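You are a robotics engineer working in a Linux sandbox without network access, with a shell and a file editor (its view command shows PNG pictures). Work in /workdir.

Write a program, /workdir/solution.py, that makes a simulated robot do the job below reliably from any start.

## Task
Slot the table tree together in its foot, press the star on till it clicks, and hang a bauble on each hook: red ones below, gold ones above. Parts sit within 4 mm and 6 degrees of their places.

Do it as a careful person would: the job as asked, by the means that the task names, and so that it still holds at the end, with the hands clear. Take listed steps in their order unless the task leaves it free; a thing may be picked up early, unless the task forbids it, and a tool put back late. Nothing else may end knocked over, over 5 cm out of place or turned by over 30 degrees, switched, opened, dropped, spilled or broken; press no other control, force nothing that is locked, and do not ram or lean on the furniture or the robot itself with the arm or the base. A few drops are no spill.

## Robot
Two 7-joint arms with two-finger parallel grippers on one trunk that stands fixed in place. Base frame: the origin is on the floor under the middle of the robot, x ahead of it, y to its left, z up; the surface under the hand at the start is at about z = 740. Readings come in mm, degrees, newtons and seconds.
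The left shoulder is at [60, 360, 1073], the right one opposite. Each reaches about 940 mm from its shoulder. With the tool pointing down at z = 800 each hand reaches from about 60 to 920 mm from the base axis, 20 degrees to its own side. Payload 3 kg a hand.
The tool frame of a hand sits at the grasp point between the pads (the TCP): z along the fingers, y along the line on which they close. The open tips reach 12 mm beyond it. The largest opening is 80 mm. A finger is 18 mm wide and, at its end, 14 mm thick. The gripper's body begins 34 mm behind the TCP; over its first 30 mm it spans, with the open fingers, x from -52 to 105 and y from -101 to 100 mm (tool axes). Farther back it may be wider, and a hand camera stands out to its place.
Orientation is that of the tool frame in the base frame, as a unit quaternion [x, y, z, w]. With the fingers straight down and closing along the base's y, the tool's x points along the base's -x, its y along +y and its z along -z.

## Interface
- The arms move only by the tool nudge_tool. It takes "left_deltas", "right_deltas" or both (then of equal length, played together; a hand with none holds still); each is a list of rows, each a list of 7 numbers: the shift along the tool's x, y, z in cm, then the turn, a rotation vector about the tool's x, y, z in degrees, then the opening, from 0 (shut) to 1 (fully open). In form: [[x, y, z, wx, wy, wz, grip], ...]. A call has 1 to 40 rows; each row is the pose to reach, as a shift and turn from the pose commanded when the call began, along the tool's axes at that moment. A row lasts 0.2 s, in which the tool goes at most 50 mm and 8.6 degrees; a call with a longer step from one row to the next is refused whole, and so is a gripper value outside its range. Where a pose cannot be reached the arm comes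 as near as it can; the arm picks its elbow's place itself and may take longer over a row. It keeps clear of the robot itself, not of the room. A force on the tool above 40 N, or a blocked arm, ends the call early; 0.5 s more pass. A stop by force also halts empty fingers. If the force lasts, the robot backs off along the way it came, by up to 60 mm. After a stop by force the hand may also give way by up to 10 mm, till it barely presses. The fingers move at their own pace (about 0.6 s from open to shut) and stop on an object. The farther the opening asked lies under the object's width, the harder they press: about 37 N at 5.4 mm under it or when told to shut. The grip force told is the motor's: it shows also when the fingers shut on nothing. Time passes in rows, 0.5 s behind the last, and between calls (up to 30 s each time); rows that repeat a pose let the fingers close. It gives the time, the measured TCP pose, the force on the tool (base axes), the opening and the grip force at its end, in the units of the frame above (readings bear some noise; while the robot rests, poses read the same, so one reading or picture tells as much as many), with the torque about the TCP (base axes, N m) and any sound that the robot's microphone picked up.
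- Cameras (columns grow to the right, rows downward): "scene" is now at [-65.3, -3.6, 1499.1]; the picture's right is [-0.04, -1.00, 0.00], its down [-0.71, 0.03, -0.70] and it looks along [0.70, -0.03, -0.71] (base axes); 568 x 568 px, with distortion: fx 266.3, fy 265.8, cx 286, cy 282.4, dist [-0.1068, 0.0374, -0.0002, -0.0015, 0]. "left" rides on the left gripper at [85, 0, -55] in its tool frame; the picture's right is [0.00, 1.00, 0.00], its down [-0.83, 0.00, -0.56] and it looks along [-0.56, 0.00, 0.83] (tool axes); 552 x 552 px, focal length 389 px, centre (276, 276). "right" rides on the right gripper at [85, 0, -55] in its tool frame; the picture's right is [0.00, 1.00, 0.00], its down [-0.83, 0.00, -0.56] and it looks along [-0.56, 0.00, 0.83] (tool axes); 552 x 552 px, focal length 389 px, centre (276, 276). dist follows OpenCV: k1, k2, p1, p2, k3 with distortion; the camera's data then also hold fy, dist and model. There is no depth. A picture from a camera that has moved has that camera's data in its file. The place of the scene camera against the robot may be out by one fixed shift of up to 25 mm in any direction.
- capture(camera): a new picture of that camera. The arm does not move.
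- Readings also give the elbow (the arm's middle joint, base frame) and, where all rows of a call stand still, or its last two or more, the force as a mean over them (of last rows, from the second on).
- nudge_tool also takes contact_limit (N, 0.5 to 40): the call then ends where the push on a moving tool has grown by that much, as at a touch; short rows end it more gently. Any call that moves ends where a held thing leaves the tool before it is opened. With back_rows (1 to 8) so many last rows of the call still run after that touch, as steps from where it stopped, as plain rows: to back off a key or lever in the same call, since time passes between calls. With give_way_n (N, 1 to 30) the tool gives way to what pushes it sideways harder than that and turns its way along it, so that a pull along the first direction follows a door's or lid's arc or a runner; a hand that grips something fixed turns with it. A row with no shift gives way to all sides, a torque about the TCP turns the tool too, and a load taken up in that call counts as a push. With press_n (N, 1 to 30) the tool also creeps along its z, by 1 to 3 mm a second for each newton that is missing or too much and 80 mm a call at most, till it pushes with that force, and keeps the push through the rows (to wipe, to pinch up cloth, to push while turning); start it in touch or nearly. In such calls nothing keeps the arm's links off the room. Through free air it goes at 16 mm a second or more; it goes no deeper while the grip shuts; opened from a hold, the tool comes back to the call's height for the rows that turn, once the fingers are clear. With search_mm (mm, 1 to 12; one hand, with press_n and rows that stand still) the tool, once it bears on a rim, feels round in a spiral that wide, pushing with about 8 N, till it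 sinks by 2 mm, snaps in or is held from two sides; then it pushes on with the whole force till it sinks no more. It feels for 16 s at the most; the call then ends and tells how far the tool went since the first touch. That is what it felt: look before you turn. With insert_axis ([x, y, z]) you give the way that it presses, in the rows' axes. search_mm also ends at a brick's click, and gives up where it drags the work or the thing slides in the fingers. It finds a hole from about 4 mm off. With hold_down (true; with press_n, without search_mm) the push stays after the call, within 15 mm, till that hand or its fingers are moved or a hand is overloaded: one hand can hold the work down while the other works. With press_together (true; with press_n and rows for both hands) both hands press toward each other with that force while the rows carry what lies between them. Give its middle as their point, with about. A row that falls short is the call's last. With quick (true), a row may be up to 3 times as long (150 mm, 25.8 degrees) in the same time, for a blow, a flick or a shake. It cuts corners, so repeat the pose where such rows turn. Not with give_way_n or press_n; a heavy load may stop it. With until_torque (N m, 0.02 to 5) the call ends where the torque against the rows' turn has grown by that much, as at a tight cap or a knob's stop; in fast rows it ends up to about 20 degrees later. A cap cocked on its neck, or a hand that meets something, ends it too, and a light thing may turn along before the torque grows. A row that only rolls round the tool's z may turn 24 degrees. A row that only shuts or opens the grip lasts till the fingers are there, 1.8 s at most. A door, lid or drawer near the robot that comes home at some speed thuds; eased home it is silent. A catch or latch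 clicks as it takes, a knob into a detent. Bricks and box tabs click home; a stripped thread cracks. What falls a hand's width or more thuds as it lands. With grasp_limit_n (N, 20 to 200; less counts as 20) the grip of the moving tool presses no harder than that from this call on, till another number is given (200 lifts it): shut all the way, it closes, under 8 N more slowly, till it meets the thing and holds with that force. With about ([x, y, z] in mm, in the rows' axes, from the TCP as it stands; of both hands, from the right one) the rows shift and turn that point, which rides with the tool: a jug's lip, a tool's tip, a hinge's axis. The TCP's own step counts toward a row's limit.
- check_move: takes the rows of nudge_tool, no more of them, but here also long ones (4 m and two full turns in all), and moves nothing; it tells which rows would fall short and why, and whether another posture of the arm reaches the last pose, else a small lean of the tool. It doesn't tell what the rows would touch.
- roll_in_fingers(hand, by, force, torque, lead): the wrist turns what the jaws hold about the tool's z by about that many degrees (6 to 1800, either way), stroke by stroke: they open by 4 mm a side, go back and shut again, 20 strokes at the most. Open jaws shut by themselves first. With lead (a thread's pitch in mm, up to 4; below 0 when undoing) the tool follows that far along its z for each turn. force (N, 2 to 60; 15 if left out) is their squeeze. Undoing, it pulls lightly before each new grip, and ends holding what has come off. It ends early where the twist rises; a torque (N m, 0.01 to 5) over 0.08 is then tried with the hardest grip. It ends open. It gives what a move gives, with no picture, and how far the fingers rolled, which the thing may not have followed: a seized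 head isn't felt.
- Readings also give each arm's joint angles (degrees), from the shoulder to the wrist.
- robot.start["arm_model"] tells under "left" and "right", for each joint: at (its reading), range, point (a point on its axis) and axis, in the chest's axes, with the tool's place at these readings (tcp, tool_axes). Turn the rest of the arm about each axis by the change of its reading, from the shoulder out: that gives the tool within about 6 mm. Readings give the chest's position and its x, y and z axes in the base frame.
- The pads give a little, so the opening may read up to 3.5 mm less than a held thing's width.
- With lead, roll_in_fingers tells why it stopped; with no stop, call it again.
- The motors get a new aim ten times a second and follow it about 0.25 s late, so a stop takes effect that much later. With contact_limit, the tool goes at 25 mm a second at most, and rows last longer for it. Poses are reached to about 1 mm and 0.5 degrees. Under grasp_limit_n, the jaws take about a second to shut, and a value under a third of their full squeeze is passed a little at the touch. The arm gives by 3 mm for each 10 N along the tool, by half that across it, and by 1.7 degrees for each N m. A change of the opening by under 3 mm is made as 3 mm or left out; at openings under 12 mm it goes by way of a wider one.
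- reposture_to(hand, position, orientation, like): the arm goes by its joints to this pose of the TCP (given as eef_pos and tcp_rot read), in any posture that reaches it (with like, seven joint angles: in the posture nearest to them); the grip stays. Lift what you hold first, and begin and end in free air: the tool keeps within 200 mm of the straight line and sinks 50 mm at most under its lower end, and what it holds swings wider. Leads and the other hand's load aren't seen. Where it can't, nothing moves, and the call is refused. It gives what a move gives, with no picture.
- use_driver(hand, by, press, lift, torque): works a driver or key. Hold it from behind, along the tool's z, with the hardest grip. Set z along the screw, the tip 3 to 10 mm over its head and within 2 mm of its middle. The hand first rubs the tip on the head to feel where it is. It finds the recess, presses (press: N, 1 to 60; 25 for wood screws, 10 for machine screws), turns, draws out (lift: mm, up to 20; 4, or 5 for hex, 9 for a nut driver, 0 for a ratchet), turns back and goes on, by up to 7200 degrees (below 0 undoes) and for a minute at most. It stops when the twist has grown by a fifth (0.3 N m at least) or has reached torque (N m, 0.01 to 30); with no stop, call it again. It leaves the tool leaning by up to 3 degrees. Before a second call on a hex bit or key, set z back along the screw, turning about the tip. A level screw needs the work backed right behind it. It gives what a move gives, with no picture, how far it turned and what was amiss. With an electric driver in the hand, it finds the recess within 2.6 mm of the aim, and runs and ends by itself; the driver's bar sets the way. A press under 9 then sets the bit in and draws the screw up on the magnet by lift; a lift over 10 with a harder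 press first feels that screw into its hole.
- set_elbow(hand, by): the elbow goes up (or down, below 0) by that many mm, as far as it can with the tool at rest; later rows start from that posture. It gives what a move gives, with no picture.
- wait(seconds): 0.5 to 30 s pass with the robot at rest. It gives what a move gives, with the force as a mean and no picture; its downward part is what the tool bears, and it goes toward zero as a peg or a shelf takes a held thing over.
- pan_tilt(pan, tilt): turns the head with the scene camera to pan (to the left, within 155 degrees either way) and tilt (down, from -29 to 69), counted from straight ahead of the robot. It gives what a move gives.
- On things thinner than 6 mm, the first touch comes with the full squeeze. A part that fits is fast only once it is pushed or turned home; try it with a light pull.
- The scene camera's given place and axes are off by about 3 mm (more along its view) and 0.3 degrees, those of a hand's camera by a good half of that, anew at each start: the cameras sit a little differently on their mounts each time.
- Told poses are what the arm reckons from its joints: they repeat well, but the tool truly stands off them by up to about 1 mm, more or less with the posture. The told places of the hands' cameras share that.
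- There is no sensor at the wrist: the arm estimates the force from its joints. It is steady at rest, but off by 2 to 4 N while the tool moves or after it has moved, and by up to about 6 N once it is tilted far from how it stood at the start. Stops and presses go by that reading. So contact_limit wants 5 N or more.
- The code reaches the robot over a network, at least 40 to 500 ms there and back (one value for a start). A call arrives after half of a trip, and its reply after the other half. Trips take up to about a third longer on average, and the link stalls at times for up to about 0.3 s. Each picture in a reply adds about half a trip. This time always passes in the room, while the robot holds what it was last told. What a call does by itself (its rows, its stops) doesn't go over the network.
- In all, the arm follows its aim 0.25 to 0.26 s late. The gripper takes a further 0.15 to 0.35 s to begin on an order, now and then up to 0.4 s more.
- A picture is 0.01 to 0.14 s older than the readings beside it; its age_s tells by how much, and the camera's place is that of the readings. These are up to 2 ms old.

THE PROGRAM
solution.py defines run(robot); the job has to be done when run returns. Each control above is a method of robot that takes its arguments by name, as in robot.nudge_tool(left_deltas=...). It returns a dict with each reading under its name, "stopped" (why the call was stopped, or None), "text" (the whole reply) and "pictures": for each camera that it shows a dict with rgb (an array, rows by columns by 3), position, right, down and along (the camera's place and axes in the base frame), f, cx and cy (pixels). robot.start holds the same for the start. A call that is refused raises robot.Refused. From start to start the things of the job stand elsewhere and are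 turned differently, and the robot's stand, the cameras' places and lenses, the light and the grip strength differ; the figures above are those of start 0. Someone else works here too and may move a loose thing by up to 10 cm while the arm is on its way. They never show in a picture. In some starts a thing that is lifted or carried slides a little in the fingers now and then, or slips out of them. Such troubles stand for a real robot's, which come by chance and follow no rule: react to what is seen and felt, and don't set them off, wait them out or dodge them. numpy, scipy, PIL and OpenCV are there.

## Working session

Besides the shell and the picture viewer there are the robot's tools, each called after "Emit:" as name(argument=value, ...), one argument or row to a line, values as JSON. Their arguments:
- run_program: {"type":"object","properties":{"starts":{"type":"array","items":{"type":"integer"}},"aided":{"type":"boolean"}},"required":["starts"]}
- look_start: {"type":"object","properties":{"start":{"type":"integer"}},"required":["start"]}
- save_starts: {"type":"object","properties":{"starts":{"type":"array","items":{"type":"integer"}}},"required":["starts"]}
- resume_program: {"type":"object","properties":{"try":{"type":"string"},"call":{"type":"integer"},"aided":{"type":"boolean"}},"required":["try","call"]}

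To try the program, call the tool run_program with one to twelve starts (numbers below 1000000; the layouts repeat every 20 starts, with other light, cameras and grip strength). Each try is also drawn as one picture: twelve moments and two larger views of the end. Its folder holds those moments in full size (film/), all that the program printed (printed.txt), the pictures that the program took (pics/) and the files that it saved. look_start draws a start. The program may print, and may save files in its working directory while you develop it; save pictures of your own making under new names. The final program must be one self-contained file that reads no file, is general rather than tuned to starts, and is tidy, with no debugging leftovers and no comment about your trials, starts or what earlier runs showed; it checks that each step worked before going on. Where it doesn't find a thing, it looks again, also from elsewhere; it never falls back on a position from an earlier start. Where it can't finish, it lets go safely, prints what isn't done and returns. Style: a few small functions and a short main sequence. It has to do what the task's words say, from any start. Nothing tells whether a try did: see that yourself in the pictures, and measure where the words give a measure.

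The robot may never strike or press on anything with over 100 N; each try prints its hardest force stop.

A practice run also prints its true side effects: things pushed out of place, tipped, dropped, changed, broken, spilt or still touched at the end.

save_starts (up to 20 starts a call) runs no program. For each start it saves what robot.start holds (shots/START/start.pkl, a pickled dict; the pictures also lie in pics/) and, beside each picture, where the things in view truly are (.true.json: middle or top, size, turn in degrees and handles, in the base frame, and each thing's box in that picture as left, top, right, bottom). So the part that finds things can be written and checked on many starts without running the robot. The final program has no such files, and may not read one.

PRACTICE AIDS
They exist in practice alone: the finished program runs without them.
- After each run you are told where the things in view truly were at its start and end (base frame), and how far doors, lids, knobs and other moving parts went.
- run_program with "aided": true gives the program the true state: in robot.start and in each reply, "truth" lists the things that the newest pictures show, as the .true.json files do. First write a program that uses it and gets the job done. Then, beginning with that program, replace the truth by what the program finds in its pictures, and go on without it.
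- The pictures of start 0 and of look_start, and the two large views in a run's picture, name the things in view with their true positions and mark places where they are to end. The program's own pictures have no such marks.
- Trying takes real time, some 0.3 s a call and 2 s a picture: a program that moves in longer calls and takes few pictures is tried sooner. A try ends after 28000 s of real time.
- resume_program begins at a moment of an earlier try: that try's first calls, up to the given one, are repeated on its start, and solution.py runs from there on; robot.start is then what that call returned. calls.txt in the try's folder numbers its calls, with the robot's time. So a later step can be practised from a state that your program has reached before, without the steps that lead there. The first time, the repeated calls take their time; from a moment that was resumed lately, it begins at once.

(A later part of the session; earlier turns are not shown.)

```bash
cd /workdir && ls && wc -l src/*.py dev/*.py && cat build.py && cat src/a*.py src/b*.py
```

```text
build.py
dev
pics
runs
shots
solution.py
src
src_bak1
src_bak2
start0
tab.py
   233 src/a_geometry.py
   251 src/b_vision.py
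   255 src/c_arm.py
   174 src/d_find.py
    32 src/d_g_stand.py
   220 src/e_tree.py
    86 src/f_star.py
   179 src/g_baubles.py
   100 src/h_main.py
    28 dev/col.py
    38 dev/drops.py
     2 dev/ed.py
    32 dev/ex1.py
    32 dev/ex2.py
    36 dev/ex3.py
    24 dev/ex4.py
    27 dev/ex5.py
    51 dev/ex6.py
    17 dev/ex7.py
     8 dev/fake.py
    33 dev/geo.py
    18 dev/lay.py
    59 dev/lib0.py
    69 dev/log.py
    30 dev/main.py
    12 dev/mont.py
     7 dev/off.py
     3 dev/plan1.py
     6 dev/plan2.py
    26 dev/sab.py
    18 dev/t1.py
     8 dev/t2.py
    18 dev/t3.py
    10 dev/t4.py
     9 dev/t5.py
    14 dev/t6.py
    10 dev/t7.py
    11 dev/t8.py
    21 dev/v1.py
    15 dev/v2.py
    21 dev/v3.py
     8 dev/v4.py
  2251 total
import sys,glob
src=''.join(open(f).read() for f in sorted(glob.glob('/workdir/src/*.py')))
for f in sys.argv[1:]: src+='\n'+open(f).read()
open('/workdir/solution.py','w').write(src.rstrip()+'\n')
"""Slots the table tree together, presses its star on and hangs its six baubles.

Lengths are in mm and angles in degrees. A pose is a 4 x 4 matrix in the base frame.
"""
import itertools

import cv2
import numpy as np
from scipy.spatial import KDTree
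from scipy.spatial.transform import Rotation

# ---------------------------------------------------------------- geometry

X, Y, Z = np.eye(3)
CORNERS = np.array(list(itertools.product((-1, 1), repeat=3)))


def unit(v):
    return v / np.linalg.norm(v, axis=-1, keepdims=True)


def heading(angle):
    return np.array([np.cos(np.radians(angle)), np.sin(np.radians(angle)), 0.0])


def bearing(v):
    return np.degrees(np.arctan2(v[1], v[0]))


def wrap(angle, period=360):
    return (angle + period / 2) % period - period / 2


def pose(place=(0, 0, 0), turn=(0, 0, 0)):
    """The pose with this place and this rotation vector."""
    T = np.eye(4)
    T[:3, :3] = Rotation.from_rotvec(np.radians(turn)).as_matrix()
    T[:3, 3] = place
    return T


def upright(place, yaw):
    return pose(place, yaw * Z)


def place_of(T):
    return T[:3, 3]


def yaw_of(T):
    return bearing(T[:3, 0])


def turn_of(T):
    return np.degrees(Rotation.from_matrix(T[:3, :3]).as_rotvec())


def tilt_of(T):
    return np.degrees(np.arccos(np.clip(T[2, 2], -1, 1)))


def inverse(T):
    return np.linalg.inv(T)


def carry(T, points):
    return points @ T[:3, :3].T + T[:3, 3]


def shifted(T, by):
    return pose(by) @ T


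def turned(T, angle, pivot):
    """This pose, turned about the upright through the pivot."""
    return upright(pivot, angle) @ shifted(T, -pivot)


def apart(A, B):
    """Distance and angle between two poses."""
    D = inverse(A) @ B
    return np.linalg.norm(place_of(D)), np.linalg.norm(turn_of(D))


def gap(a, b):
    """The least distance between two sets of points."""
    return KDTree(a).query(b)[0].min()


def between(start, ways, step, turn):
    """Poses from start through ways, at most step mm and turn degrees apart."""
    out = []
    for goal in ways:
        far, angle = apart(start, goal)
        D = inverse(start) @ goal
        n = int(max(1, np.ceil(far / step), np.ceil(angle / turn)))
        out += [start @ pose(place_of(D) * k / n, turn_of(D) * k / n) for k in range(1, n + 1)]
        start = goal
    return out


def tool(place, yaw, lean):
    """Tool pose that faces yaw with the camera behind, the fingers swung forward from straight down by lean."""
    return upright(place, yaw) @ pose(turn=(180 - lean) * Y)


# ---------------------------------------------------------------- the parts

class Sheet:
    """An outline in the x-z plane with a thickness along y, told from its surroundings by a colour."""

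    def __init__(self, loops, thickness, colour, spacing, face_only=False):
        self.loops = [np.insert(np.array(loop, float), 1, 0, axis=1) for loop in loops]
        self.half, self.colour, self.face_only = thickness / 2, colour, face_only
        points, along = [], []
        for loop in self.loops:
            for a, b in zip(loop, np.roll(loop, -1, axis=0)):
                n = max(1, int(np.linalg.norm(b - a) / spacing))
                points += [a + (b - a) * (k + 0.5) / n for k in range(n)]
                along += [unit(b - a)] * n
        self.points, self.along = np.array(points), np.array(along)
        self.outward = np.cross(Y, self.along)
        self.bulk = np.vstack([self.loops[0] + side * self.half * Y for side in (1, -1)])

    def edges(self, eye):
        """Points of the outline as seen from eye, with its direction and the way out of the colour."""
        side = np.full(len(self.points), np.sign(eye[1]))
        if not self.face_only:
            side[np.sum((eye - self.points) * self.outward, axis=1) > 0] *= -1
        points = self.points + np.outer(side * self.half, Y)
        facing = np.abs(unit(eye - points)[:, 1]) > (0.12 if self.face_only else 0)
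        return points[facing], self.along[facing], self.outward[facing]


class Ball:
    def __init__(self, radius, colour):
        self.radius, self.colour = radius, colour
        self.bulk = radius * unit(np.array([way for way in itertools.product((-1, 0, 1), repeat=3) if any(way)]))

    def edges(self, eye):
        sight, sine = unit(eye), self.radius / np.linalg.norm(eye)
        a = unit(np.cross(sight, [0.31, 0.17, 0.93]))
        b = np.cross(sight, a)
        angles = np.linspace(0, 2 * np.pi, 48, endpoint=False)[:, None]
        outward = a * np.cos(angles) + b * np.sin(angles)
        return self.radius * (sine * sight + np.sqrt(1 - sine ** 2) * outward), np.cross(sight, outward), outward


class Tube:
    """The lower end of an upright tube, seen from above or from the side."""

    def __init__(self, radius, height, colour):
        self.radius, self.height, self.colour = radius, height, colour
        self.bulk = CORNERS * (radius, radius, height) + height * Z

    def edges(self, eye):
        wide = np.degrees(np.arccos(self.radius / np.linalg.norm(eye[:2])))
        sides = [(heading(bearing(eye) + a), z) for a in (wide, -wide) for z in np.arange(1.5, self.height, 0.7)]
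        rim = [heading(bearing(eye) + a) for a in range(-50, 51, 10)]
        edges = [(self.radius * out + z * Z, Z, out) for out, z in sides]
        edges += [(self.radius * out, np.cross(Z, out), -Z) for out in rim]
        return map(np.array, zip(*edges))


def mirrored(right, left):
    return right + [(-x, z) for x, z in reversed(left)]


def circle(radius, n):
    return [tuple(radius * heading(360 * k / n)[:2]) for k in range(n)]


def hook(tip, z):
    return [(tip, z), (tip, z + 7), (tip - 3, z + 7), (tip - 3, z + 4), (tip - 11, z + 4), (tip - 11, z + 7)]


# A half's frame lies under the middle of its trunk, with x toward its hooks.
TRUNK, CROWN = [(20.5, 0), (22, 2), (22, 66)], [(18, 166), (34, 166), (7, 200)]
HOOKED = TRUNK + hook(83.5, 66) + [(57.8, 73), (26, 126)] + hook(69.5, 126) + [(42.75, 133)] + CROWN
PLAIN = TRUNK + [(62, 66), (26, 126), (48, 126)] + CROWN
TOP_SLOT, LOW_SLOT = [(4.8, 200), (2.8, 196), (2.8, 100)], [(2.8, 100), (2.8, 4), (4.8, 0)]
PEG = [(2.5, 200), (2.5, 211), (1.5, 212)]
FOUR = Sheet([mirrored(HOOKED + TOP_SLOT, HOOKED + TOP_SLOT)], 5, 'green', 3, True)
TWO = Sheet([mirrored(LOW_SLOT + HOOKED + PEG, LOW_SLOT + PLAIN + PEG)], 5, 'green', 3, True)
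NOTCH = {'red': np.array([76.5, 0, 70]), 'gold': np.array([62.5, 0, 130])}
TREE_TOP, PEG_TOP = 200, 212

# The rack's frame lies under its middle, level with the floor of its slots.
RACK_BLOCK = CORNERS * (105, 85, 12)
IN_RACK = {FOUR: pose((16, 40, 0)), TWO: pose((-16, -40, 0))}
IN_FOOT = {FOUR: pose(), TWO: pose(turn=-90 * Z)}

# The foot's frame lies in the middle of its cross, level with the floor of its slots.
FOOT_HALF, FOOT_DEPTH = 50, 15
FOOT_BLOCK = CORNERS * (FOOT_HALF, FOOT_HALF, FOOT_DEPTH)
CROSS = [(2.75, -22.5), (2.75, -2.75), (22.5, -2.75), (22.5, 2.75), (2.75, 2.75), (2.75, 22.5)]
FOOT_TOP = Sheet([mirrored([(50, -50), (50, 50)], [(50, -50), (50, 50)]), mirrored(CROSS, CROSS)[::-1]],
                 0, 'white', 2.5, True)

# The star's frame lies under its socket; a bauble's lies in its ball, with x along its ring's axis.
STAR_POINTS = [tuple((10.8 if k % 2 == 0 else 24) * heading(36 * k - 90)[:2] + (0, 34)) for k in range(10)]
STAR, SOCKET = Sheet([STAR_POINTS], 8, 'gold', 2), Tube(7, 11, 'gold')
STAR_SHADOW = Sheet([[(7, 0), (7, 18.9), *STAR_POINTS[1:], (-7, 18.9), (-7, 0)]], 8, 'gold', 3)
RING = Sheet([circle(10, 32), circle(7.5, 24)[::-1]], 3, 'gold', 3)
RING_HOLE, BALL_DROP, BALL_RADIUS = 7.5, 23.3, 12.8
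BALLS = {colour: Ball(BALL_RADIUS, colour) for colour in NOTCH}

# The board's frame lies in the middle of its top.
BOARD_BLOCK, SEAT_HEIGHT, STAR_SEAT = CORNERS * (95, 95, 8) - 8 * Z, 10, (0, 60, 0)
SEATS = {'red': np.array([(0, 0, 0), (60, -60, 0), (-60, -60, 0)]),
         'gold': np.array([(60, 0, 0), (-60, 0, 0), (0, -60, 0)])}

# A model is a list of shapes, each with its pose in the thing's frame.
FOOT_MODEL = [(FOOT_TOP, pose((0, 0, FOOT_DEPTH), 90 * X))]
STAR_MODEL = [(STAR, pose()), (SOCKET, pose())]
TABLE_Z = 740
RACK_Z, FOOT_Z, BOARD_Z = TABLE_Z + 4, TABLE_Z + 6, TABLE_Z + 16
BALL_Z = BOARD_Z + SEAT_HEIGHT


def model(*shapes):
    return [(shape, pose()) for shape in shapes]


def bulk_of(shapes, T):
    """Points round each shape of a thing at this pose."""
    return [carry(T @ local, shape.bulk) for shape, local in shapes]


def bauble_model(colour):
    return [(BALLS[colour], pose()), (RING, pose(BALL_DROP * Z, 90 * Z))]


# ---------------------------------------------------------------- vision

CONTRAST = {'green': 0.10, 'white': 0.10, 'gold': 0.08, 'red': 0.15}


class View:
    """A picture, its camera and a map for each colour of the parts."""

    def __init__(self, picture, mount=None):
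        axes = Rotation.from_matrix(np.transpose([picture[k] for k in ('right', 'down', 'along')]))
        self.told = pose(picture['position'], np.degrees(axes.as_rotvec()))
        self.pose = self.told if mount is None else self.told @ mount
        self.focal = np.array([picture['f'], picture.get('fy', picture['f'])])
        self.centre = np.array([picture['cx'], picture['cy']]) - 0.5
        self.dist = np.array(picture.get('dist', np.zeros(5)), float)
        rgb = cv2.GaussianBlur(np.asarray(picture['rgb'], np.float32), (0, 0), 0.6)
        r, g, b = cv2.split(np.log(rgb + 8))
        self.maps = {'green': -rgb[..., 0] / 128, 'white': rgb[..., 2] / 128,
                     'red': r - g, 'gold': g - b - 0.6 * (r - g)}
        self.masks = {'green': (r - g < -0.13) & (g - b > 0.13),
                      'white': (np.abs(r - b) < 0.3) & (rgb[..., 2] > 60),
                      'red': r - g > 0.62, 'gold': (self.maps['gold'] > 0.39) & (r - g > -0.05)}
        self.tinged = dict(self.masks, green=(r - g < 0.1) & (g - b > 0.1))
        self.blind = np.zeros(rgb.shape[:2], np.uint8)

    def project(self, points, camera=None):
        camera = self.pose if camera is None else camera
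        p = (points - place_of(camera)) @ camera[:3, :3]
        x, y = np.moveaxis(p[..., :2] / np.maximum(p[..., 2:], 5), -1, 0)
        if self.dist.any():
            k1, k2, p1, p2, k3 = self.dist
            s = np.minimum(x * x + y * y, 3)
            g = 1 + s * (k1 + s * (k2 + s * k3))
            x, y = x * g + 2 * p1 * x * y + p2 * (s + 2 * x * x), y * g + p1 * (s + 2 * y * y) + 2 * p2 * x * y
        return np.stack([x, y], axis=-1) * self.focal + self.centre

    def at_height(self, pixel, z):
        """The point at height z that shows at this pixel."""
        xy = (np.array(pixel, float) - self.centre) / self.focal
        xy = cv2.undistortPoints(xy.reshape(1, 1, 2), np.eye(3), self.dist).ravel()
        ray = self.pose[:3, :3] @ np.append(xy, 1)
        return place_of(self.pose) + ray * (z - self.pose[2, 3]) / min(ray[2], -1e-3)

    def scale(self, point):
        """Pixels per mm at this point."""
        return self.focal[0] / max((point - place_of(self.pose)) @ self.pose[:3, 2], 20)

    def silhouette(self, sheet, T):
        mask = np.zeros_like(self.blind)
        front, back = (self.project(carry(T, sheet.loops[0] + side * sheet.half * Y)) for side in (1, -1))
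        for polygon in (front, back, (front + back) / 2):
            cv2.fillPoly(mask, [np.int32(polygon.round())], 1)
        return mask

    def hide(self, points):
        """Marks the convex hull of these points as covered."""
        cv2.fillPoly(self.blind, [cv2.convexHull(np.int32(self.project(points)))], 1)

    def hide_thing(self, shapes, T):
        for points in bulk_of(shapes, T):
            self.hide((points[:, None] + 2 * CORNERS).reshape(-1, 3))


def sample(image, pixels, border=0.0):
    pixels = np.float32(pixels)
    grid = pixels.reshape(len(pixels), -1, 2)
    values = cv2.remap(np.float32(image), grid[..., 0], grid[..., 1], cv2.INTER_LINEAR, borderValue=border)
    return values.reshape(pixels.shape[:-1])


def in_sight(view, points, covers):
    """Which points lie in the picture, free of the fingers, of the table and of the covering sheets."""
    pixels = view.project(points)
    free = sample(view.blind, pixels, 1.0) == 0
    free &= np.all((pixels > 3) & (pixels < np.array(view.blind.shape[::-1]) - 4), axis=1)
    for sheet, T in covers:
        eye, y = carry(inverse(T), place_of(view.pose))[1], carry(inverse(T), points)[:, 1]
        behind = (y * eye < 0) | (np.abs(y) < 8) | (abs(eye) < 8)
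        free &= ~(behind & (sample(cv2.dilate(view.silhouette(sheet, T), np.ones((7, 7))), pixels) > 0))
    return free


def trace(view, shapes, T, reach, covers, floor):
    """Looks for the model's edges within reach (mm) of where pose T puts them.

    Gives the model's points, the edge normals in the picture, and how far along these the edge lies (or NaN).
    """
    found = [(np.zeros((0, 3)), np.zeros((0, 2)), np.zeros(0))]
    for shape, local in shapes:
        S = T @ local
        points, along, outward = shape.edges(carry(inverse(S), place_of(view.pose)))
        if not len(points):
            continue
        keep = in_sight(view, carry(S, points), covers) & (carry(S, points)[:, 2] > floor)
        if not keep.any():
            continue
        points, along, outward = points[keep], along[keep], outward[keep]
        pixels = view.project(carry(S, points))
        tangent = unit(view.project(carry(S, points + 0.1 * along)) - pixels + 1e-9)
        normal = tangent[:, ::-1] * (1, -1)
        normal *= np.sign(np.sum((view.project(carry(S, points + 0.1 * outward)) - pixels) * normal, 1))[:, None]
        span = np.ceil(max(reach * view.scale(place_of(S)), 2))
        steps = np.arange(-span - 2.5, span + 3, 0.5)
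        line = pixels[:, None] + steps[:, None] * normal[:, None]
        values = sum(sample(view.maps[shape.colour], line + k * tangent[:, None], np.nan) for k in (-1, 0, 1)) / 3
        drop = np.nan_to_num(values[:, :-4] - values[:, 4:])
        inside = sum(sample(view.tinged[shape.colour], line[:, 3:-3] - k * normal[:, None]) for k in (1, 2, 3)) > 0.4
        steps, peak = steps[3:-3], drop[:, 1:-1]
        good = (peak >= drop[:, :-2]) & (peak > drop[:, 2:]) & (peak > CONTRAST[shape.colour]) & inside
        rows, best = np.arange(len(peak)), np.argmax(good * peak / (1 + (steps / span) ** 2), axis=1)
        a, b, c = (drop[rows, best + k] for k in range(3))
        offset = steps[best] + 0.25 * (a - c) / np.minimum(a - 2 * b + c, -1e-9)
        found.append((carry(local, points), normal,
                      np.where(good[rows, best], np.sum(pixels * normal, axis=1) + offset, np.nan)))
    return [np.concatenate(column) for column in zip(*found)]


def fit(views, shapes, guess, spread, reach, covers=(), floor=TABLE_Z, mount_spread=(0,) * 6):
    """Refines a pose on the edges in the views. Spreads tell how far each of its six parts may be off.

    Gives the pose, the share of the edges in sight that agree with it, and the mount of the views' camera.
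    Blur moves all edges in or out alike, which the last of the unknowns takes up.
    """
    spread, x = np.array([*spread, *mount_spread, 0.5], float), np.zeros(13)
    free = np.flatnonzero(spread)
    cameras = [view.pose for view in views]

    def poses(x):
        v = x * spread
        return guess @ pose(v[:3], v[3:6]), pose(v[6:9], v[9:12])

    def misses(x):
        T, mount = poses(x)
        return np.concatenate([np.sum(view.project(carry(T, points), camera @ mount) * normal, axis=1) - edge
                               for view, camera, (points, normal, edge) in zip(views, cameras, traces)]) + x[12] * spread[12]

    for share in (1, 0.7, 0.4, 0.2, 0.1):
        traces = [trace(view, shapes, poses(x)[0], reach * share, covers, floor) for view in views]
        softness = max(0.5, 0.3 * reach * share * views[0].scale(place_of(guess)))
        for _ in range(4):
            miss = misses(x)
            seen = np.isfinite(miss)
            slope = np.array([(misses(x + 1e-3 * np.eye(13)[k]) - miss)[seen] * 1e3 for k in free])
            weighted = slope / (1 + (miss[seen] / softness) ** 2) ** 2
            x[free] -= np.linalg.solve(weighted @ slope.T + np.eye(len(free)), weighted @ miss[seen] + x[free])
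        for view, camera in zip(views, cameras):
            view.pose = camera @ poses(x)[1]
    agree = np.abs(misses(x)) < max(1.2, 0.7 * views[-1].scale(place_of(guess)))
    return poses(x)[0], agree.sum() / max(len(agree), 25), inverse(views[0].told) @ views[0].pose


def blobs(view, colour, z):
    """Patches of a colour near the robot: their place if they lie at height z, and their area in square mm."""
    _, _, stats, centres = cv2.connectedComponentsWithStats(np.uint8(view.masks[colour]) & (1 - view.blind))
    found = [(view.at_height(centre, z), area) for centre, area in zip(centres[1:], stats[1:, 4]) if area >= 5]
    return [(p, area / view.scale(p) ** 2) for p, area in found if 200 < p[0] and np.hypot(*p[:2]) < 1150]


def level_grid(z, cell):
    return np.stack(np.meshgrid(np.arange(250, 1100, cell), np.arange(-550, 550, cell), z), axis=-1)[:, :, 0]


def spot_balls(view, colour):
    """Rough centres of the balls of this colour that lie about on the table."""
    grid = level_grid(BALL_Z, 2)
    disc = cv2.getStructuringElement(cv2.MORPH_ELLIPSE, (15, 15))
    filled = cv2.filter2D(sample(view.masks[colour] > view.blind, view.project(grid)), -1, disc / disc.sum())
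    filled = cv2.GaussianBlur(filled, (0, 0), 1.5)
    return list(grid[(filled > 0.53) & (filled == cv2.dilate(filled, disc))])


def spot_foot(view):
    """Rough pose of the foot, a white square with a dark cross, and how well it matches."""
    cell = 2.5
    grid = level_grid(FOOT_Z + FOOT_DEPTH, cell)
    pixels = view.project(grid)
    seen = sample(1 - view.blind, pixels) > 0.99
    light = sample(view.maps['white'], pixels) * seen
    white = sample(view.masks['white'], pixels) * seen
    plan = np.stack(np.meshgrid(*[np.arange(-32, 33) * cell] * 2, 0), axis=-1)[:, :, 0]
    best = (0, None)
    for yaw in range(0, 90, 5):
        far, near = (f(np.abs(carry(upright((0, 0, 0), -yaw), plan)[..., :2]), axis=-1) for f in (np.max, np.min))
        square = cv2.GaussianBlur(np.float32(far < FOOT_HALF), (0, 0), 1)
        cross = cv2.GaussianBlur(np.float32((far < 22.5) & (near < 2.75)), (0, 0), 1)[20:-20, 20:-20]
        score = cv2.matchTemplate(light, -cross, cv2.TM_CCOEFF_NORMED)[20:-20, 20:-20].clip(0)
        score *= cv2.matchTemplate(light + 0.5 * white, square, cv2.TM_CCOEFF_NORMED).clip(0)
        row, column = np.unravel_index(np.argmax(score), score.shape)
        if score[row, column] > best[0]:
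            best = (score[row, column], upright(grid[row + 32, column + 32] - FOOT_DEPTH * Z, yaw))
    return best[1], best[0]


def spot_sheets(view, seats, z, middle):
    """Rough poses of upright sheets that stand in these seats at height z, from their colour: the likeliest first."""
    colour = next(iter(seats)).colour
    mask = np.uint8(view.masks[colour]) & (1 - view.blind)

    def overlap(x, y, yaw):
        drawn = sum(view.silhouette(sheet, upright((x, y, z), yaw) @ seat) for sheet, seat in seats.items()) > 0
        left, top, width, height = cv2.boundingRect(np.uint8(drawn))
        rim = max(width, height) // 8
        box = np.s_[max(top - rim, 0):top + height + rim, max(left - rim, 0):left + width + rim]
        return np.count_nonzero(drawn[box] & mask[box]) / (np.count_nonzero((drawn[box] | mask[box]) > view.blind[box]) + 50)

    def climb(at):
        score, at = overlap(*at), np.array(at)
        for step in (1, 0.5, 0.25, 0.1):
            moves = step * np.vstack([np.eye(3), -np.eye(3)]) * (middle / 6, middle / 6, 16)
            while (best := max((overlap(*(at + move)), tuple(at + move)) for move in moves))[0] > score:
                score, at = best[0], np.array(best[1])
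        return score, tuple(at)

    patches = sorted(blobs(view, colour, z + middle), key=lambda blob: -blob[1])[:4]
    seeds = [(*(p + middle / 3 * move)[:2], yaw) for p, _ in patches for yaw in range(0, 360, 20)
             for move in (0 * X, X, -X, Y, -Y)]
    found = sorted(map(climb, sorted(seeds, key=lambda seed: -overlap(*seed))[:8]), reverse=True)
    return [upright((x, y, z), yaw) for score, (x, y, yaw) in found if score > 0.45]


def guess_poses(views, sheet, local, places, wander):
    """Poses of a thing that lies anyhow at one of these places, from the colour of its sheet: the likeliest first.

    The sheet has the pose local in the thing's frame. Random poses climb to where its outline parts the colours best.
    """
    random, every = np.random.default_rng(0), len(sheet.points) // 60 + 1
    size = np.linalg.norm(carry(local, sheet.points), axis=-1).max()

    def contrast(turns, places, share):
        blur, depth = share * size / 12, max(1, share * np.ptp(sheet.points[:, 2]) / 30)
        probes = [carry(local, (sheet.points + out * depth * sheet.outward)[::every]) for out in (-1.2, 2)]
        points = np.einsum('nij,kpj->nkpi', turns.as_matrix(), probes) + places[:, None, None]
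        total = 0.1 * np.minimum(points[:, 0, :, 2].min(axis=1) - TABLE_Z + 2, 0) / blur
        for view in views:
            pixels = view.project(points)
            soft = sample(cv2.GaussianBlur(np.float32(view.masks[sheet.colour]), (0, 0),
                                           blur * view.scale(places[0])), pixels)
            total += np.mean((soft[:, 0] - soft[:, 1]) * (sample(view.blind, pixels[:, 0], 1.0) == 0), axis=1)
        return total

    turns = Rotation.from_quat(random.normal(size=(3000, 4)))
    places = random.choice(places, 3000) + wander * random.normal(size=(3000, 3))
    for share, kept in zip(np.geomspace(1, 0.15, 12), np.geomspace(120, 8, 12).astype(int)):
        parents = np.argsort(-contrast(turns, places, share))[:kept].repeat(16)
        stir = share * random.normal(size=(2, len(parents), 3)) * (np.arange(len(parents)) % 16 > 0)[:, None]
        turns, places = Rotation.from_rotvec(0.15 * stir[0]) * turns[parents], places[parents] + wander * stir[1]
        best = contrast(turns, places, share).reshape(kept, 16).argmax(axis=1) + 16 * np.arange(kept)
        turns, places = turns[best], places[best]
    return [pose(place, np.degrees(turn)) for place, turn in zip(places, turns.as_rotvec())]
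```

```bash
cd /workdir && cat src/c*.py src/d*.py
```

```text
# ---------------------------------------------------------------- the arms

CLEAR_Z, LOW_Z = TABLE_Z + 290, TABLE_Z + 130
PLAIN_POSTURE = [0, 0, 0, 115, 0, 65, 10]
CAMERA_TILT = 34.3
CAMERA = pose((85, 0, -55), -CAMERA_TILT * Y) @ pose(turn=90 * Z)

# The way to the wall behind the table, and how far the hand may go that way at each height: reels and a shelf stand out.
WALL, WALL_LIMIT = heading(-44), ((1055, 1095, 1320, 1390), (750, 645, 645, 500))


def filled(*boxes):
    """Points all through these boxes, each given by opposite corners."""
    return np.array([point for low, high in boxes for point in itertools.product(
        *(np.linspace(a, b, 2 + (b - a) // 12) for a, b in zip(low, high)))])


# The gripper's body, its camera, the box across from that, and the wrist; then a finger of the shut hand.
HAND = filled(((-21, -102, -100), (21, 102, -34)), ((21, -15, -85), (105, 15, -48)),
              ((-52, -12, -80), (-21, 12, -46)), ((-42, -42, -272), (42, 42, -100)))
FINGER = filled(((-9, 0, -15), (9, 14, 12)), ((-9, 0, -34), (9, 30, -15)))


def fingers(T, opening):
    return [carry(T, (FINGER + opening / 2 * Y) * (1, side, 1)) for side in (1, -1)]


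def whole_hand(T):
    return np.vstack([carry(T, HAND), *fingers(T, 50)])


class Relief:
    """A map of heights over the table, made of the hulls of these sets of points."""

    def __init__(self, things):
        heights = np.full((700, 700), TABLE_Z, np.float32)
        for points in sorted(things, key=lambda points: points[:, 2].max()):
            cv2.fillConvexPoly(heights, cv2.convexHull(self.cells(points)), points[:, 2].max())
        self.heights = cv2.dilate(heights, np.ones((3, 3)))

    @staticmethod
    def cells(points):
        return np.int32(points[:, :2] / 2 + (0.5, 350.5)).clip(0, 699)

    def below(self, points):
        """By how much the map lies below all these points."""
        columns, rows = self.cells(points).T
        return np.min(points[:, 2] - self.heights[rows, columns])

    def room(self, T, opening):
        """The room under the hand at this pose, less 3 mm for all but the fingers."""
        return min(self.below(carry(T, HAND)) - 3, *map(self.below, fingers(T, opening)))


class Trouble(Exception):
    """A step did not work."""


def require(condition, message):
    if not condition:
        raise Trouble(message)


class Arm:
    """One arm with its hand camera. While it carries a thing, held is that thing's pose in the tool's frame."""

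    def __init__(self, robot, side, relief):
        self.robot, self.side, self.relief = robot, side, relief
        sign = 1 if side == 'left' else -1
        self.shoulder, self.middle_yaw = np.array([60, 360 * sign, 1073]), -75 * sign
        self.rest, self.unbent = tool((370, 310 * sign, 1050), 0, 10), tool((490, 20 * sign, 1080), -20 * sign, 0)
        self.mount, self.opening, self.heard = pose(), 80, ''
        self.held = self.load = self.source = None
        self.read(robot.start)

    def read(self, reply):
        turn = Rotation.from_quat(reply[self.side + '_tcp_rot']).as_rotvec()
        self.pose = pose(reply[self.side + '_eef_pos'], np.degrees(turn))
        self.width, self.joints = reply[self.side + '_gripper_width'], reply[self.side + '_joint angles']
        self.heard += ''.join(line for line in reply['text'].splitlines() if line.startswith('heard'))
        if self.width < 1.5:
            self.held = None
        return reply.get('stopped')

    def rows(self, poses):
        steps = [inverse(self.pose) @ T for T in poses]
        return {self.side + '_deltas': [[*(place_of(D) / 10).tolist(), *turn_of(D).tolist(), self.opening / 80]
                                        for D in steps]}

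    def push(self, *ways, step=40, turn=8, stay=0, **options):
        """Goes through these poses, or as far as it gets. Tells why it was stopped, if it was."""
        poses = between(self.pose, ways, step, turn) + [ways[-1]] * stay
        for first in range(0, len(poses), 40):
            if stopped := self.read(self.robot.nudge_tool(**self.rows(poses[first:first + 40]), **options)):
                return stopped

    def move(self, *ways, leeway=4, **options):
        """Goes through these poses in free air, to within leeway mm of the last and half as many degrees."""
        stopped = self.push(*ways, **options)
        if not stopped and apart(self.pose, ways[-1])[0] > 0.75 * leeway:
            stopped = self.push(ways[-1], stay=1)
        far, angle = apart(self.pose, ways[-1])
        require(not stopped, stopped)
        require(max(far, 2 * angle) < leeway, f'the {self.side} hand fell short by {far:.0f} mm, {angle:.0f} degrees')

    def jaws(self, opening):
        self.opening = opening
        self.push(self.pose, stay=3)

    def slack(self, T):
        """By how many mm this tool pose lies within the arm's stretch."""
        x, y, z = carry(inverse(T), self.shoulder) + 207 * Z
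        return 719 - np.hypot(z, np.hypot(x, y) - 88)

    def roll(self, T):
        """How far this tool pose is turned from the middle of the wrist's range."""
        return wrap(bearing(T[:3, 1]) - 90 - self.middle_yaw)

    def facing(self, T):
        return bearing(place_of(T) - self.shoulder)

    def cargo(self):
        """Points round the held thing, in the tool's frame."""
        return np.zeros((1, 3)) if self.held is None else np.vstack(bulk_of(self.load, self.held))

    def wall_gap(self, T):
        points = carry(T, np.vstack([HAND, self.cargo()]))
        return np.min(np.interp(points[:, 2], *WALL_LIMIT) - points @ WALL)

    def off_wall(self, T):
        return shifted(T, min(self.wall_gap(T), 0) * WALL)

    def within_reach(self, T):
        """This pose, shifted till the arm is neither stretched nor folded right up, and off the wall."""
        while self.slack(T) < 15:
            T = shifted(T, 5 * unit(self.shoulder - place_of(T)))
        while self.slack(T) > 485:
            T = shifted(T, 5 * heading(self.facing(T)))
        return self.off_wall(T)

    def route(self, goal, height=None):
        """Poses that lead to the goal clear of the wall, by way of this height or of one that clears the tree."""
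        height = height or max(CLEAR_Z, FOOT_Z + PEG_TOP + 10 + np.linalg.norm(self.cargo(), axis=1).max())
        a, b = (self.within_reach(shifted(T, (height - T[2, 3]) * Z)) if T[2, 3] < height else T
                for T in (self.pose, goal))
        middle = tool((place_of(a) + place_of(b)) / 2, self.middle_yaw + (self.roll(a) + self.roll(b)) / 2, 0)
        level = between(a, [middle, b] if abs(self.roll(a) - self.roll(b)) > 140 else [b], 38, 7.5)
        return list(map(self.off_wall, between(self.pose, [a, *map(self.within_reach, level[:-1]), b, goal], 44, 8)))

    def can_follow(self, poses):
        poses = poses[::-1][::len(poses) // 40 + 1][::-1]
        return 'every row is in reach' in self.robot.check_move(**self.rows(poses))['text']

    def can_reach(self, *ways):
        return (min(min(self.slack(T) - 8, self.wall_gap(T)) for T in ways) > 0
                and self.can_follow(self.route(ways[0]) + list(ways[1:])))

    def go_toward(self, goal):
        """Goes to this pose, or at least to its place."""
        path = self.route(goal)
        if not self.can_follow(path):
            path = self.route(shifted(self.pose, place_of(goal) - place_of(self.pose)))
        stopped = self.push(*path)
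        require(not stopped, stopped)

    def parked(self):
        return apart(self.pose, self.rest)[0] < 10

    def park(self):
        if not self.parked():
            self.go_toward(self.rest)

    def untwist(self):
        """Regains the plain posture far from the wall, with the elbow over the shoulder, where that takes no swing."""
        self.go_toward(self.unbent)
        for _ in range(2):
            self.read(self.robot.set_elbow(hand=self.side, by=400))
        stopped = self.read(self.robot.reposture_to(
            hand=self.side, position=place_of(self.unbent).tolist(), like=PLAIN_POSTURE,
            orientation=Rotation.from_matrix(self.unbent[:3, :3]).as_quat().tolist()))
        require(not stopped, stopped)

    def travel(self, goal, height=None, then=(), **options):
        """Goes to a pose by way of this height, in a posture from which it can go on through further poses."""
        if not self.can_follow([*self.route(goal, height), *then]):
            self.untwist()
        self.move(*self.route(goal, height), stay=1, **options)

    def look(self, at_load=False):
        """A view of the hand camera with the fingers hidden, and the held thing too unless that is looked at."""
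        view = View(self.robot.capture(camera=self.side)['pictures'][self.side], self.mount)
        for points in fingers(self.pose, self.width):
            view.hide((points[:, None] + 2 * CORNERS).reshape(-1, 3))
        if self.held is not None and not at_load:
            view.hide_thing(self.load, self.pose @ self.held)
        return view

    def look_at(self, target, distance, yaw, dip, height=None):
        """A view of the target from this distance or more, facing yaw and looking down by dip, past the load."""
        T, relief = tool((0, 0, 0), yaw, 90 - CAMERA_TILT - dip), self.relief()
        self.opening, sight = (80, Z) if self.held is None else (0, unit(Z + 0.3 * X))
        goals = [self.within_reach(shifted(T, target - carry(T @ CAMERA, (distance + more) * sight)))
                 for more in range(0, 241, 20)]
        self.travel(next((T for T in goals if relief.room(T, 80) > 15), goals[-1]), height, leeway=40)
        return self.look()

    def peek(self, T):
        """A pose short of this tool pose, from which the camera sees past the fingers."""
        aside = 20 * np.sign(wrap(self.facing(T) - self.middle_yaw) - self.roll(T))
        return self.within_reach(turned(T @ pose(-60 * Z), aside, place_of(T)))

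    def fits(self, relief, T, opening):
        """Whether the hand gets at this pose from above, clear of the wall and of the things in the relief."""
        return (relief.room(T, opening) > 0 and self.wall_gap(T) > 0 and 8 < self.slack(T) < 490
                and relief.room(self.peek(T), opening) > 5)

    def take(self, thing, shapes, grasp, opening, width, height=None, then=(), entry=35 * Z):
        """Makes sure from close by that a thing is at this pose, comes in from the entry and shuts the fingers."""
        goal, self.opening = thing @ grasp, opening
        self.travel(self.peek(goal), height, [shifted(goal, entry), goal, *then], leeway=20)
        seen, share, _ = fit([self.look()], shapes, thing, (0.3, 0.3, 0.3, 0, 0, 0), 4)
        require(share > 0.15 and apart(seen, thing)[0] < 4, 'it is no longer where it was seen')
        self.move(shifted(goal, entry), step=12)
        self.shut_on(thing, shapes, grasp, width)

    def shut_on(self, thing, shapes, grasp, width):
        goal, opening = thing @ grasp, self.opening
        self.push(goal, step=5, stay=1, contact_limit=10)
        require(apart(self.pose, goal)[0] < 4, 'something is in the way of the hand')
        self.jaws(0)
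        if not width - 3.5 < self.width < width + 1.5:
            self.let_go(opening)
            raise Trouble('the grasp missed')
        self.held, self.load, self.source = inverse(self.pose) @ thing, shapes, thing

    def lift(self):
        self.move(shifted(self.pose, 20 * Z), self.within_reach(shifted(self.pose, 60 * Z)), step=15, leeway=20)

    def let_go(self, opening, away=None):
        self.jaws(opening)
        self.held = None
        self.move(self.pose @ pose(-45 * Z) if away is None else shifted(self.pose, away), step=15)

    def set_down(self, thing):
        """Lowers the held thing till it is at this pose or touches, and lets it go."""
        T = thing @ inverse(self.held)
        self.travel(shifted(T, 40 * Z), then=[T])
        self.push(shifted(T, -1.5 * Z), step=2, contact_limit=6)
        self.let_go(min(self.width + 16, 80))

    def put_back(self):
        if self.held is not None:
            self.set_down(self.source)


# ---------------------------------------------------------------- finding things

SWEEP = [np.array([x, y, TABLE_Z]) for x, y in ((720, 30), (820, 230), (520, -160), (600, 200), (660, -220))]


def seek(arm, spot, near, name, height=None):
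    """Looks for a thing where it is expected, then all over the table. Gives what was spotted and the view."""
    for target, distance, by in [(p, 350, height) for p in near] + [(p, 480, None) for p in SWEEP]:
        view = arm.look_at(target, distance, arm.facing(pose(target)), 55, by)
        found = spot(view)
        if found is not None:
            return found, view
    raise Trouble(f'the {name} is nowhere to be seen')


def sharpen_foot(view):
    foot, score = spot_foot(view)
    if score > 0.2:
        foot, share, _ = fit([view], FOOT_MODEL, foot, (8, 8, 0, 0, 0, 5), 8)
        if share > 0.6:
            return foot


def find_foot(arm, near):
    """The foot's pose from views all round it, which also tell how the hand camera sits on its mount."""
    foot, view = seek(arm, sharpen_foot, near, 'foot')
    views = [view] + [arm.look_at(place_of(foot), distance, arm.facing(foot) + turn, dip)
                      for distance, turn, dip in ((320, -40, 60), (380, 0, 38), (320, 40, 60))]
    foot, share, mount = fit(views, FOOT_MODEL, foot, (5, 5, 1, 0, 0, 3), 8, mount_spread=(2, 2, 2, 0.3, 0.3, 0.3))
    require(share > 0.8, 'the views of the foot do not agree')
    arm.mount = mount
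    return foot


def fit_halves(views, poses):
    """Refines the poses of halves that may cover each other. Gives them with the share of their edges found."""
    poses, shares = dict(poses), {}
    for half in list(poses) * len(poses):
        covers = [(other, T) for other, T in poses.items() if other is not half]
        poses[half], shares[half], _ = fit(views, model(half), poses[half], (5, 5, 3, 3, 1, 3), 8, covers, FOOT_Z + 18)
    return poses, min(shares.values())


def side_views(arm, base):
    return [arm.look_at(carry(base, 100 * Z), 340, arm.facing(base) + aside, 35) for aside in (30, -30)]


def find_in_rack(arm, seats, near, foot):
    """Poses of halves that stand together in these seats, away from the foot."""
    def spot(view):
        return next((T for T in spot_sheets(view, seats, RACK_Z, 105) if apart(T, foot)[0] > 70), None)

    holder, view = seek(arm, spot, [p + 60 * Z for p in near], 'tree half')
    views = [view] + side_views(arm, holder)
    guesses = [T for T in map(spot, views) if T is not None and apart(T, holder)[0] < 60]
    tried = [fit_halves(views, {half: T @ pose(turn=turn * Z) @ seat for half, seat in seats.items()})
             for T in guesses for turn in (0, 180)]
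    poses, share = max(tried, key=lambda fitted: fitted[1])
    require(share > 0.45, 'the tree halves do not show clearly')
    return poses


def spot_tree(view, tree):
    """Rough poses of the halves in the foot, after a move from these poses."""
    base = tree[FOUR]
    seats = {half: inverse(base) @ T for half, T in tree.items()}
    for T in spot_sheets(view, seats, FOOT_Z, 105):
        if apart(T, base)[0] < 130:
            moved = upright(place_of(T), yaw_of(base) + wrap(yaw_of(T) - yaw_of(base), 180 / len(tree)))
            return {half: moved @ seat for half, seat in seats.items()}


def find_tree(arm, tree):
    """Poses of the halves that stand in the foot, given their last known ones."""
    def home(poses):
        return all(abs(T[2, 3] - FOOT_Z) < 3.5 and tilt_of(T) < 4 for T in poses.values())

    poses, share = fit_halves(side_views(arm, tree[FOUR]), tree)
    if share < 0.55 or not home(poses):
        tree, view = seek(arm, lambda view: spot_tree(view, tree), [carry(tree[FOUR], 60 * Z)], 'tree')
        poses, share = fit_halves([view] + side_views(arm, tree[FOUR]), tree)
    require(share > 0.4, 'the tree does not show clearly')
    require(home(poses), 'a half is not home')
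    return poses


def two_views(arm, target, distance, height=None):
    return [arm.look_at(target, distance, arm.facing(pose(target)) + aside, 52, height) for aside in (-28, 28)]


def spot_anyhow(views, shapes, sheet, middle, places):
    """The best pose of a thing whose middle is near one of these places, and the share of its edges found."""
    poses = [T @ pose(-middle * Z) for T in guess_poses(views, sheet, pose(-middle * Z), places, middle / 6)]
    for kept in (3, 1):
        tried = [fit(views, shapes, T, (3, 3, 3, 4, 4, 4), 2 + middle / 20) for T in poses]
        poses, shares, _ = zip(*sorted(tried, key=lambda fitted: -fitted[1])[:kept])
    return poses[0], shares[0]


def find_anyhow(arm, name, shapes, sheet, middle, near, hide):
    """The pose of a thing that may have fallen anyhow. Hide marks in a view what else has its colour."""
    def spot(view):
        hide(view)
        patches = [view.project(p) for p, area in blobs(view, sheet.colour, BOARD_Z) if area > middle ** 2 / 3]
        rays = [[view.at_height(pixel, z) for z in (TABLE_Z + 5, BOARD_Z + 5, BOARD_Z + middle)] for pixel in patches]
        shares = [spot_anyhow([view], shapes, sheet, middle, places)[1] for places in rays]
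        return rays[np.argmax(shares)] if max(shares, default=0) > 0.5 else None

    places, view = seek(arm, spot, near, name)
    views = two_views(arm, np.mean(places, axis=0), 120 + 2.7 * middle)
    for other in views:
        hide(other)
    T, share = spot_anyhow([view] + views, shapes, sheet, middle, places)
    require(share > 0.45, f'the {name} does not show clearly')
    return T


def find_half(arm, half, others, near):
    def hide(view):
        for other, T in fit_halves([view], others)[0].items():
            view.blind |= cv2.dilate(view.silhouette(other, T), np.ones((9, 9)))

    return find_anyhow(arm, 'tree half', model(half), half, 100, near, hide)


def find_star(arm, seats):
    """The star's pose: in one of these seats, or wherever else it has got to."""
    for seat in seats:
        star, share, _ = fit(two_views(arm, carry(seat, 30 * Z), 200), STAR_MODEL, seat, (4, 4, 1, 1, 1, 6), 5)
        if share > 0.55:
            return star
    near = [place_of(seats[0])]
    return find_anyhow(arm, 'star', STAR_MODEL, STAR_SHADOW, 30, near, lambda view: spot_baubles([view], []))


def spot_baubles(views, hanging):
    """The baubles that lie about in these views, each as its colour and its pose, apart from the hanging ones."""
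    for view, (colour, T) in itertools.product(views, hanging):
        view.hide_thing(bauble_model(colour), T)
    balls = []
    for colour in NOTCH:
        tried = [fit(views, model(BALLS[colour]), pose(centre), (4, 4, 8, 0, 0, 0), 8)
                 for view in views for centre in spot_balls(view, colour)]
        for ball, share, _ in sorted(tried, key=lambda fitted: -fitted[1]):
            if share > 0.45 and abs(ball[2, 3] - BALL_Z) < 20 and all(apart(ball, T)[0] > 15 for _, T in balls):
                balls.append((colour, ball))
    for view, (colour, ball) in itertools.product(views, balls):
        if colour == 'gold':
            view.hide(carry(ball, 1.1 * BALLS[colour].edges(place_of(view.pose) - place_of(ball))[0]))
    rings = [(colour, guess_poses(views, *bauble_model(colour)[1], [place_of(ball)], 0)[0]) for colour, ball in balls]
    return [(colour, fit(views, bauble_model(colour)[1:], T, (0.3, 0.3, 0.3, 4, 4, 6), 2.5)[0]) for colour, T in rings]


def place_board(baubles):
    """The pose of the board that has the most of these baubles in its seats."""
    def misfit(T):
        return sum(np.linalg.norm(carry(T, SEATS[colour] + SEAT_HEIGHT * Z) - place_of(ball), axis=1).min().clip(0, 20)
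                   for colour, ball in baubles)

    return min((upright((*ball[:2, 3], BOARD_Z), yaw) for _, ball in baubles for yaw in range(360)), key=misfit)


def find_board(arm, near):
    """The board's pose and the baubles on it."""
    def spot(view):
        centres = spot_balls(view, 'red') + spot_balls(view, 'gold')
        return np.median(centres, axis=0) if len(centres) > 3 else None

    middle, _ = seek(arm, spot, near, 'bauble board')
    baubles = spot_baubles(two_views(arm, middle, 320), [])
    require(len(baubles) > 3, 'the baubles do not show clearly')
    return place_board(baubles), baubles


# ---------------------------------------------------------------- standing up what has fallen

def edge_grasps(relief, thing, height, width):
    """Grasps across a lying sheet, on its edges at this height, with the fingertips just clear of what it lies on."""
    grasps = []
    for side, lean in itertools.product((90, -90), range(-75, 76, 5)):
        T = thing @ tool(height * Z, side, lean) @ pose(-5 * Z)
        low = min(map(relief.below, fingers(T, width + 16)))
        if low > -9:
            grasps.append(inverse(thing) @ shifted(T, max(0.5 - low, 0) * Z))
    return sorted(grasps, key=lambda grasp: (thing @ grasp)[2, 2])


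def plan_stand(arm, relief, thing, opening, plans):
    """The first of these grasps that the hand has room for, with those of its goals that it has room at."""
    for grasp, goals in plans:
        if arm.fits(relief, thing @ grasp, opening):
            goals = [T for T in goals if relief.room(T @ grasp, opening) > 0 and arm.fits(relief, T @ grasp, opening)]
            if goals and arm.can_reach(thing @ grasp):
                return grasp, sorted(goals, key=lambda T: abs(arm.roll(T @ grasp)) - arm.slack(T @ grasp) / 10)
    raise Trouble('the hand has no room to pick it up')


def stand_up(arm, relief, thing, shapes, width, plans):
    """Takes a thing that has fallen and sets it down anew. A plan is a grasp with the poses that it may go to."""
    grasp, goals = plan_stand(arm, relief, thing, width + 16, plans)
    arm.take(thing, shapes, grasp, width + 16, width)
    arm.lift()
    goal = next((T for T in goals[:40] if arm.can_reach(T @ inverse(arm.held))), goals[0])
    arm.set_down(goal)
```

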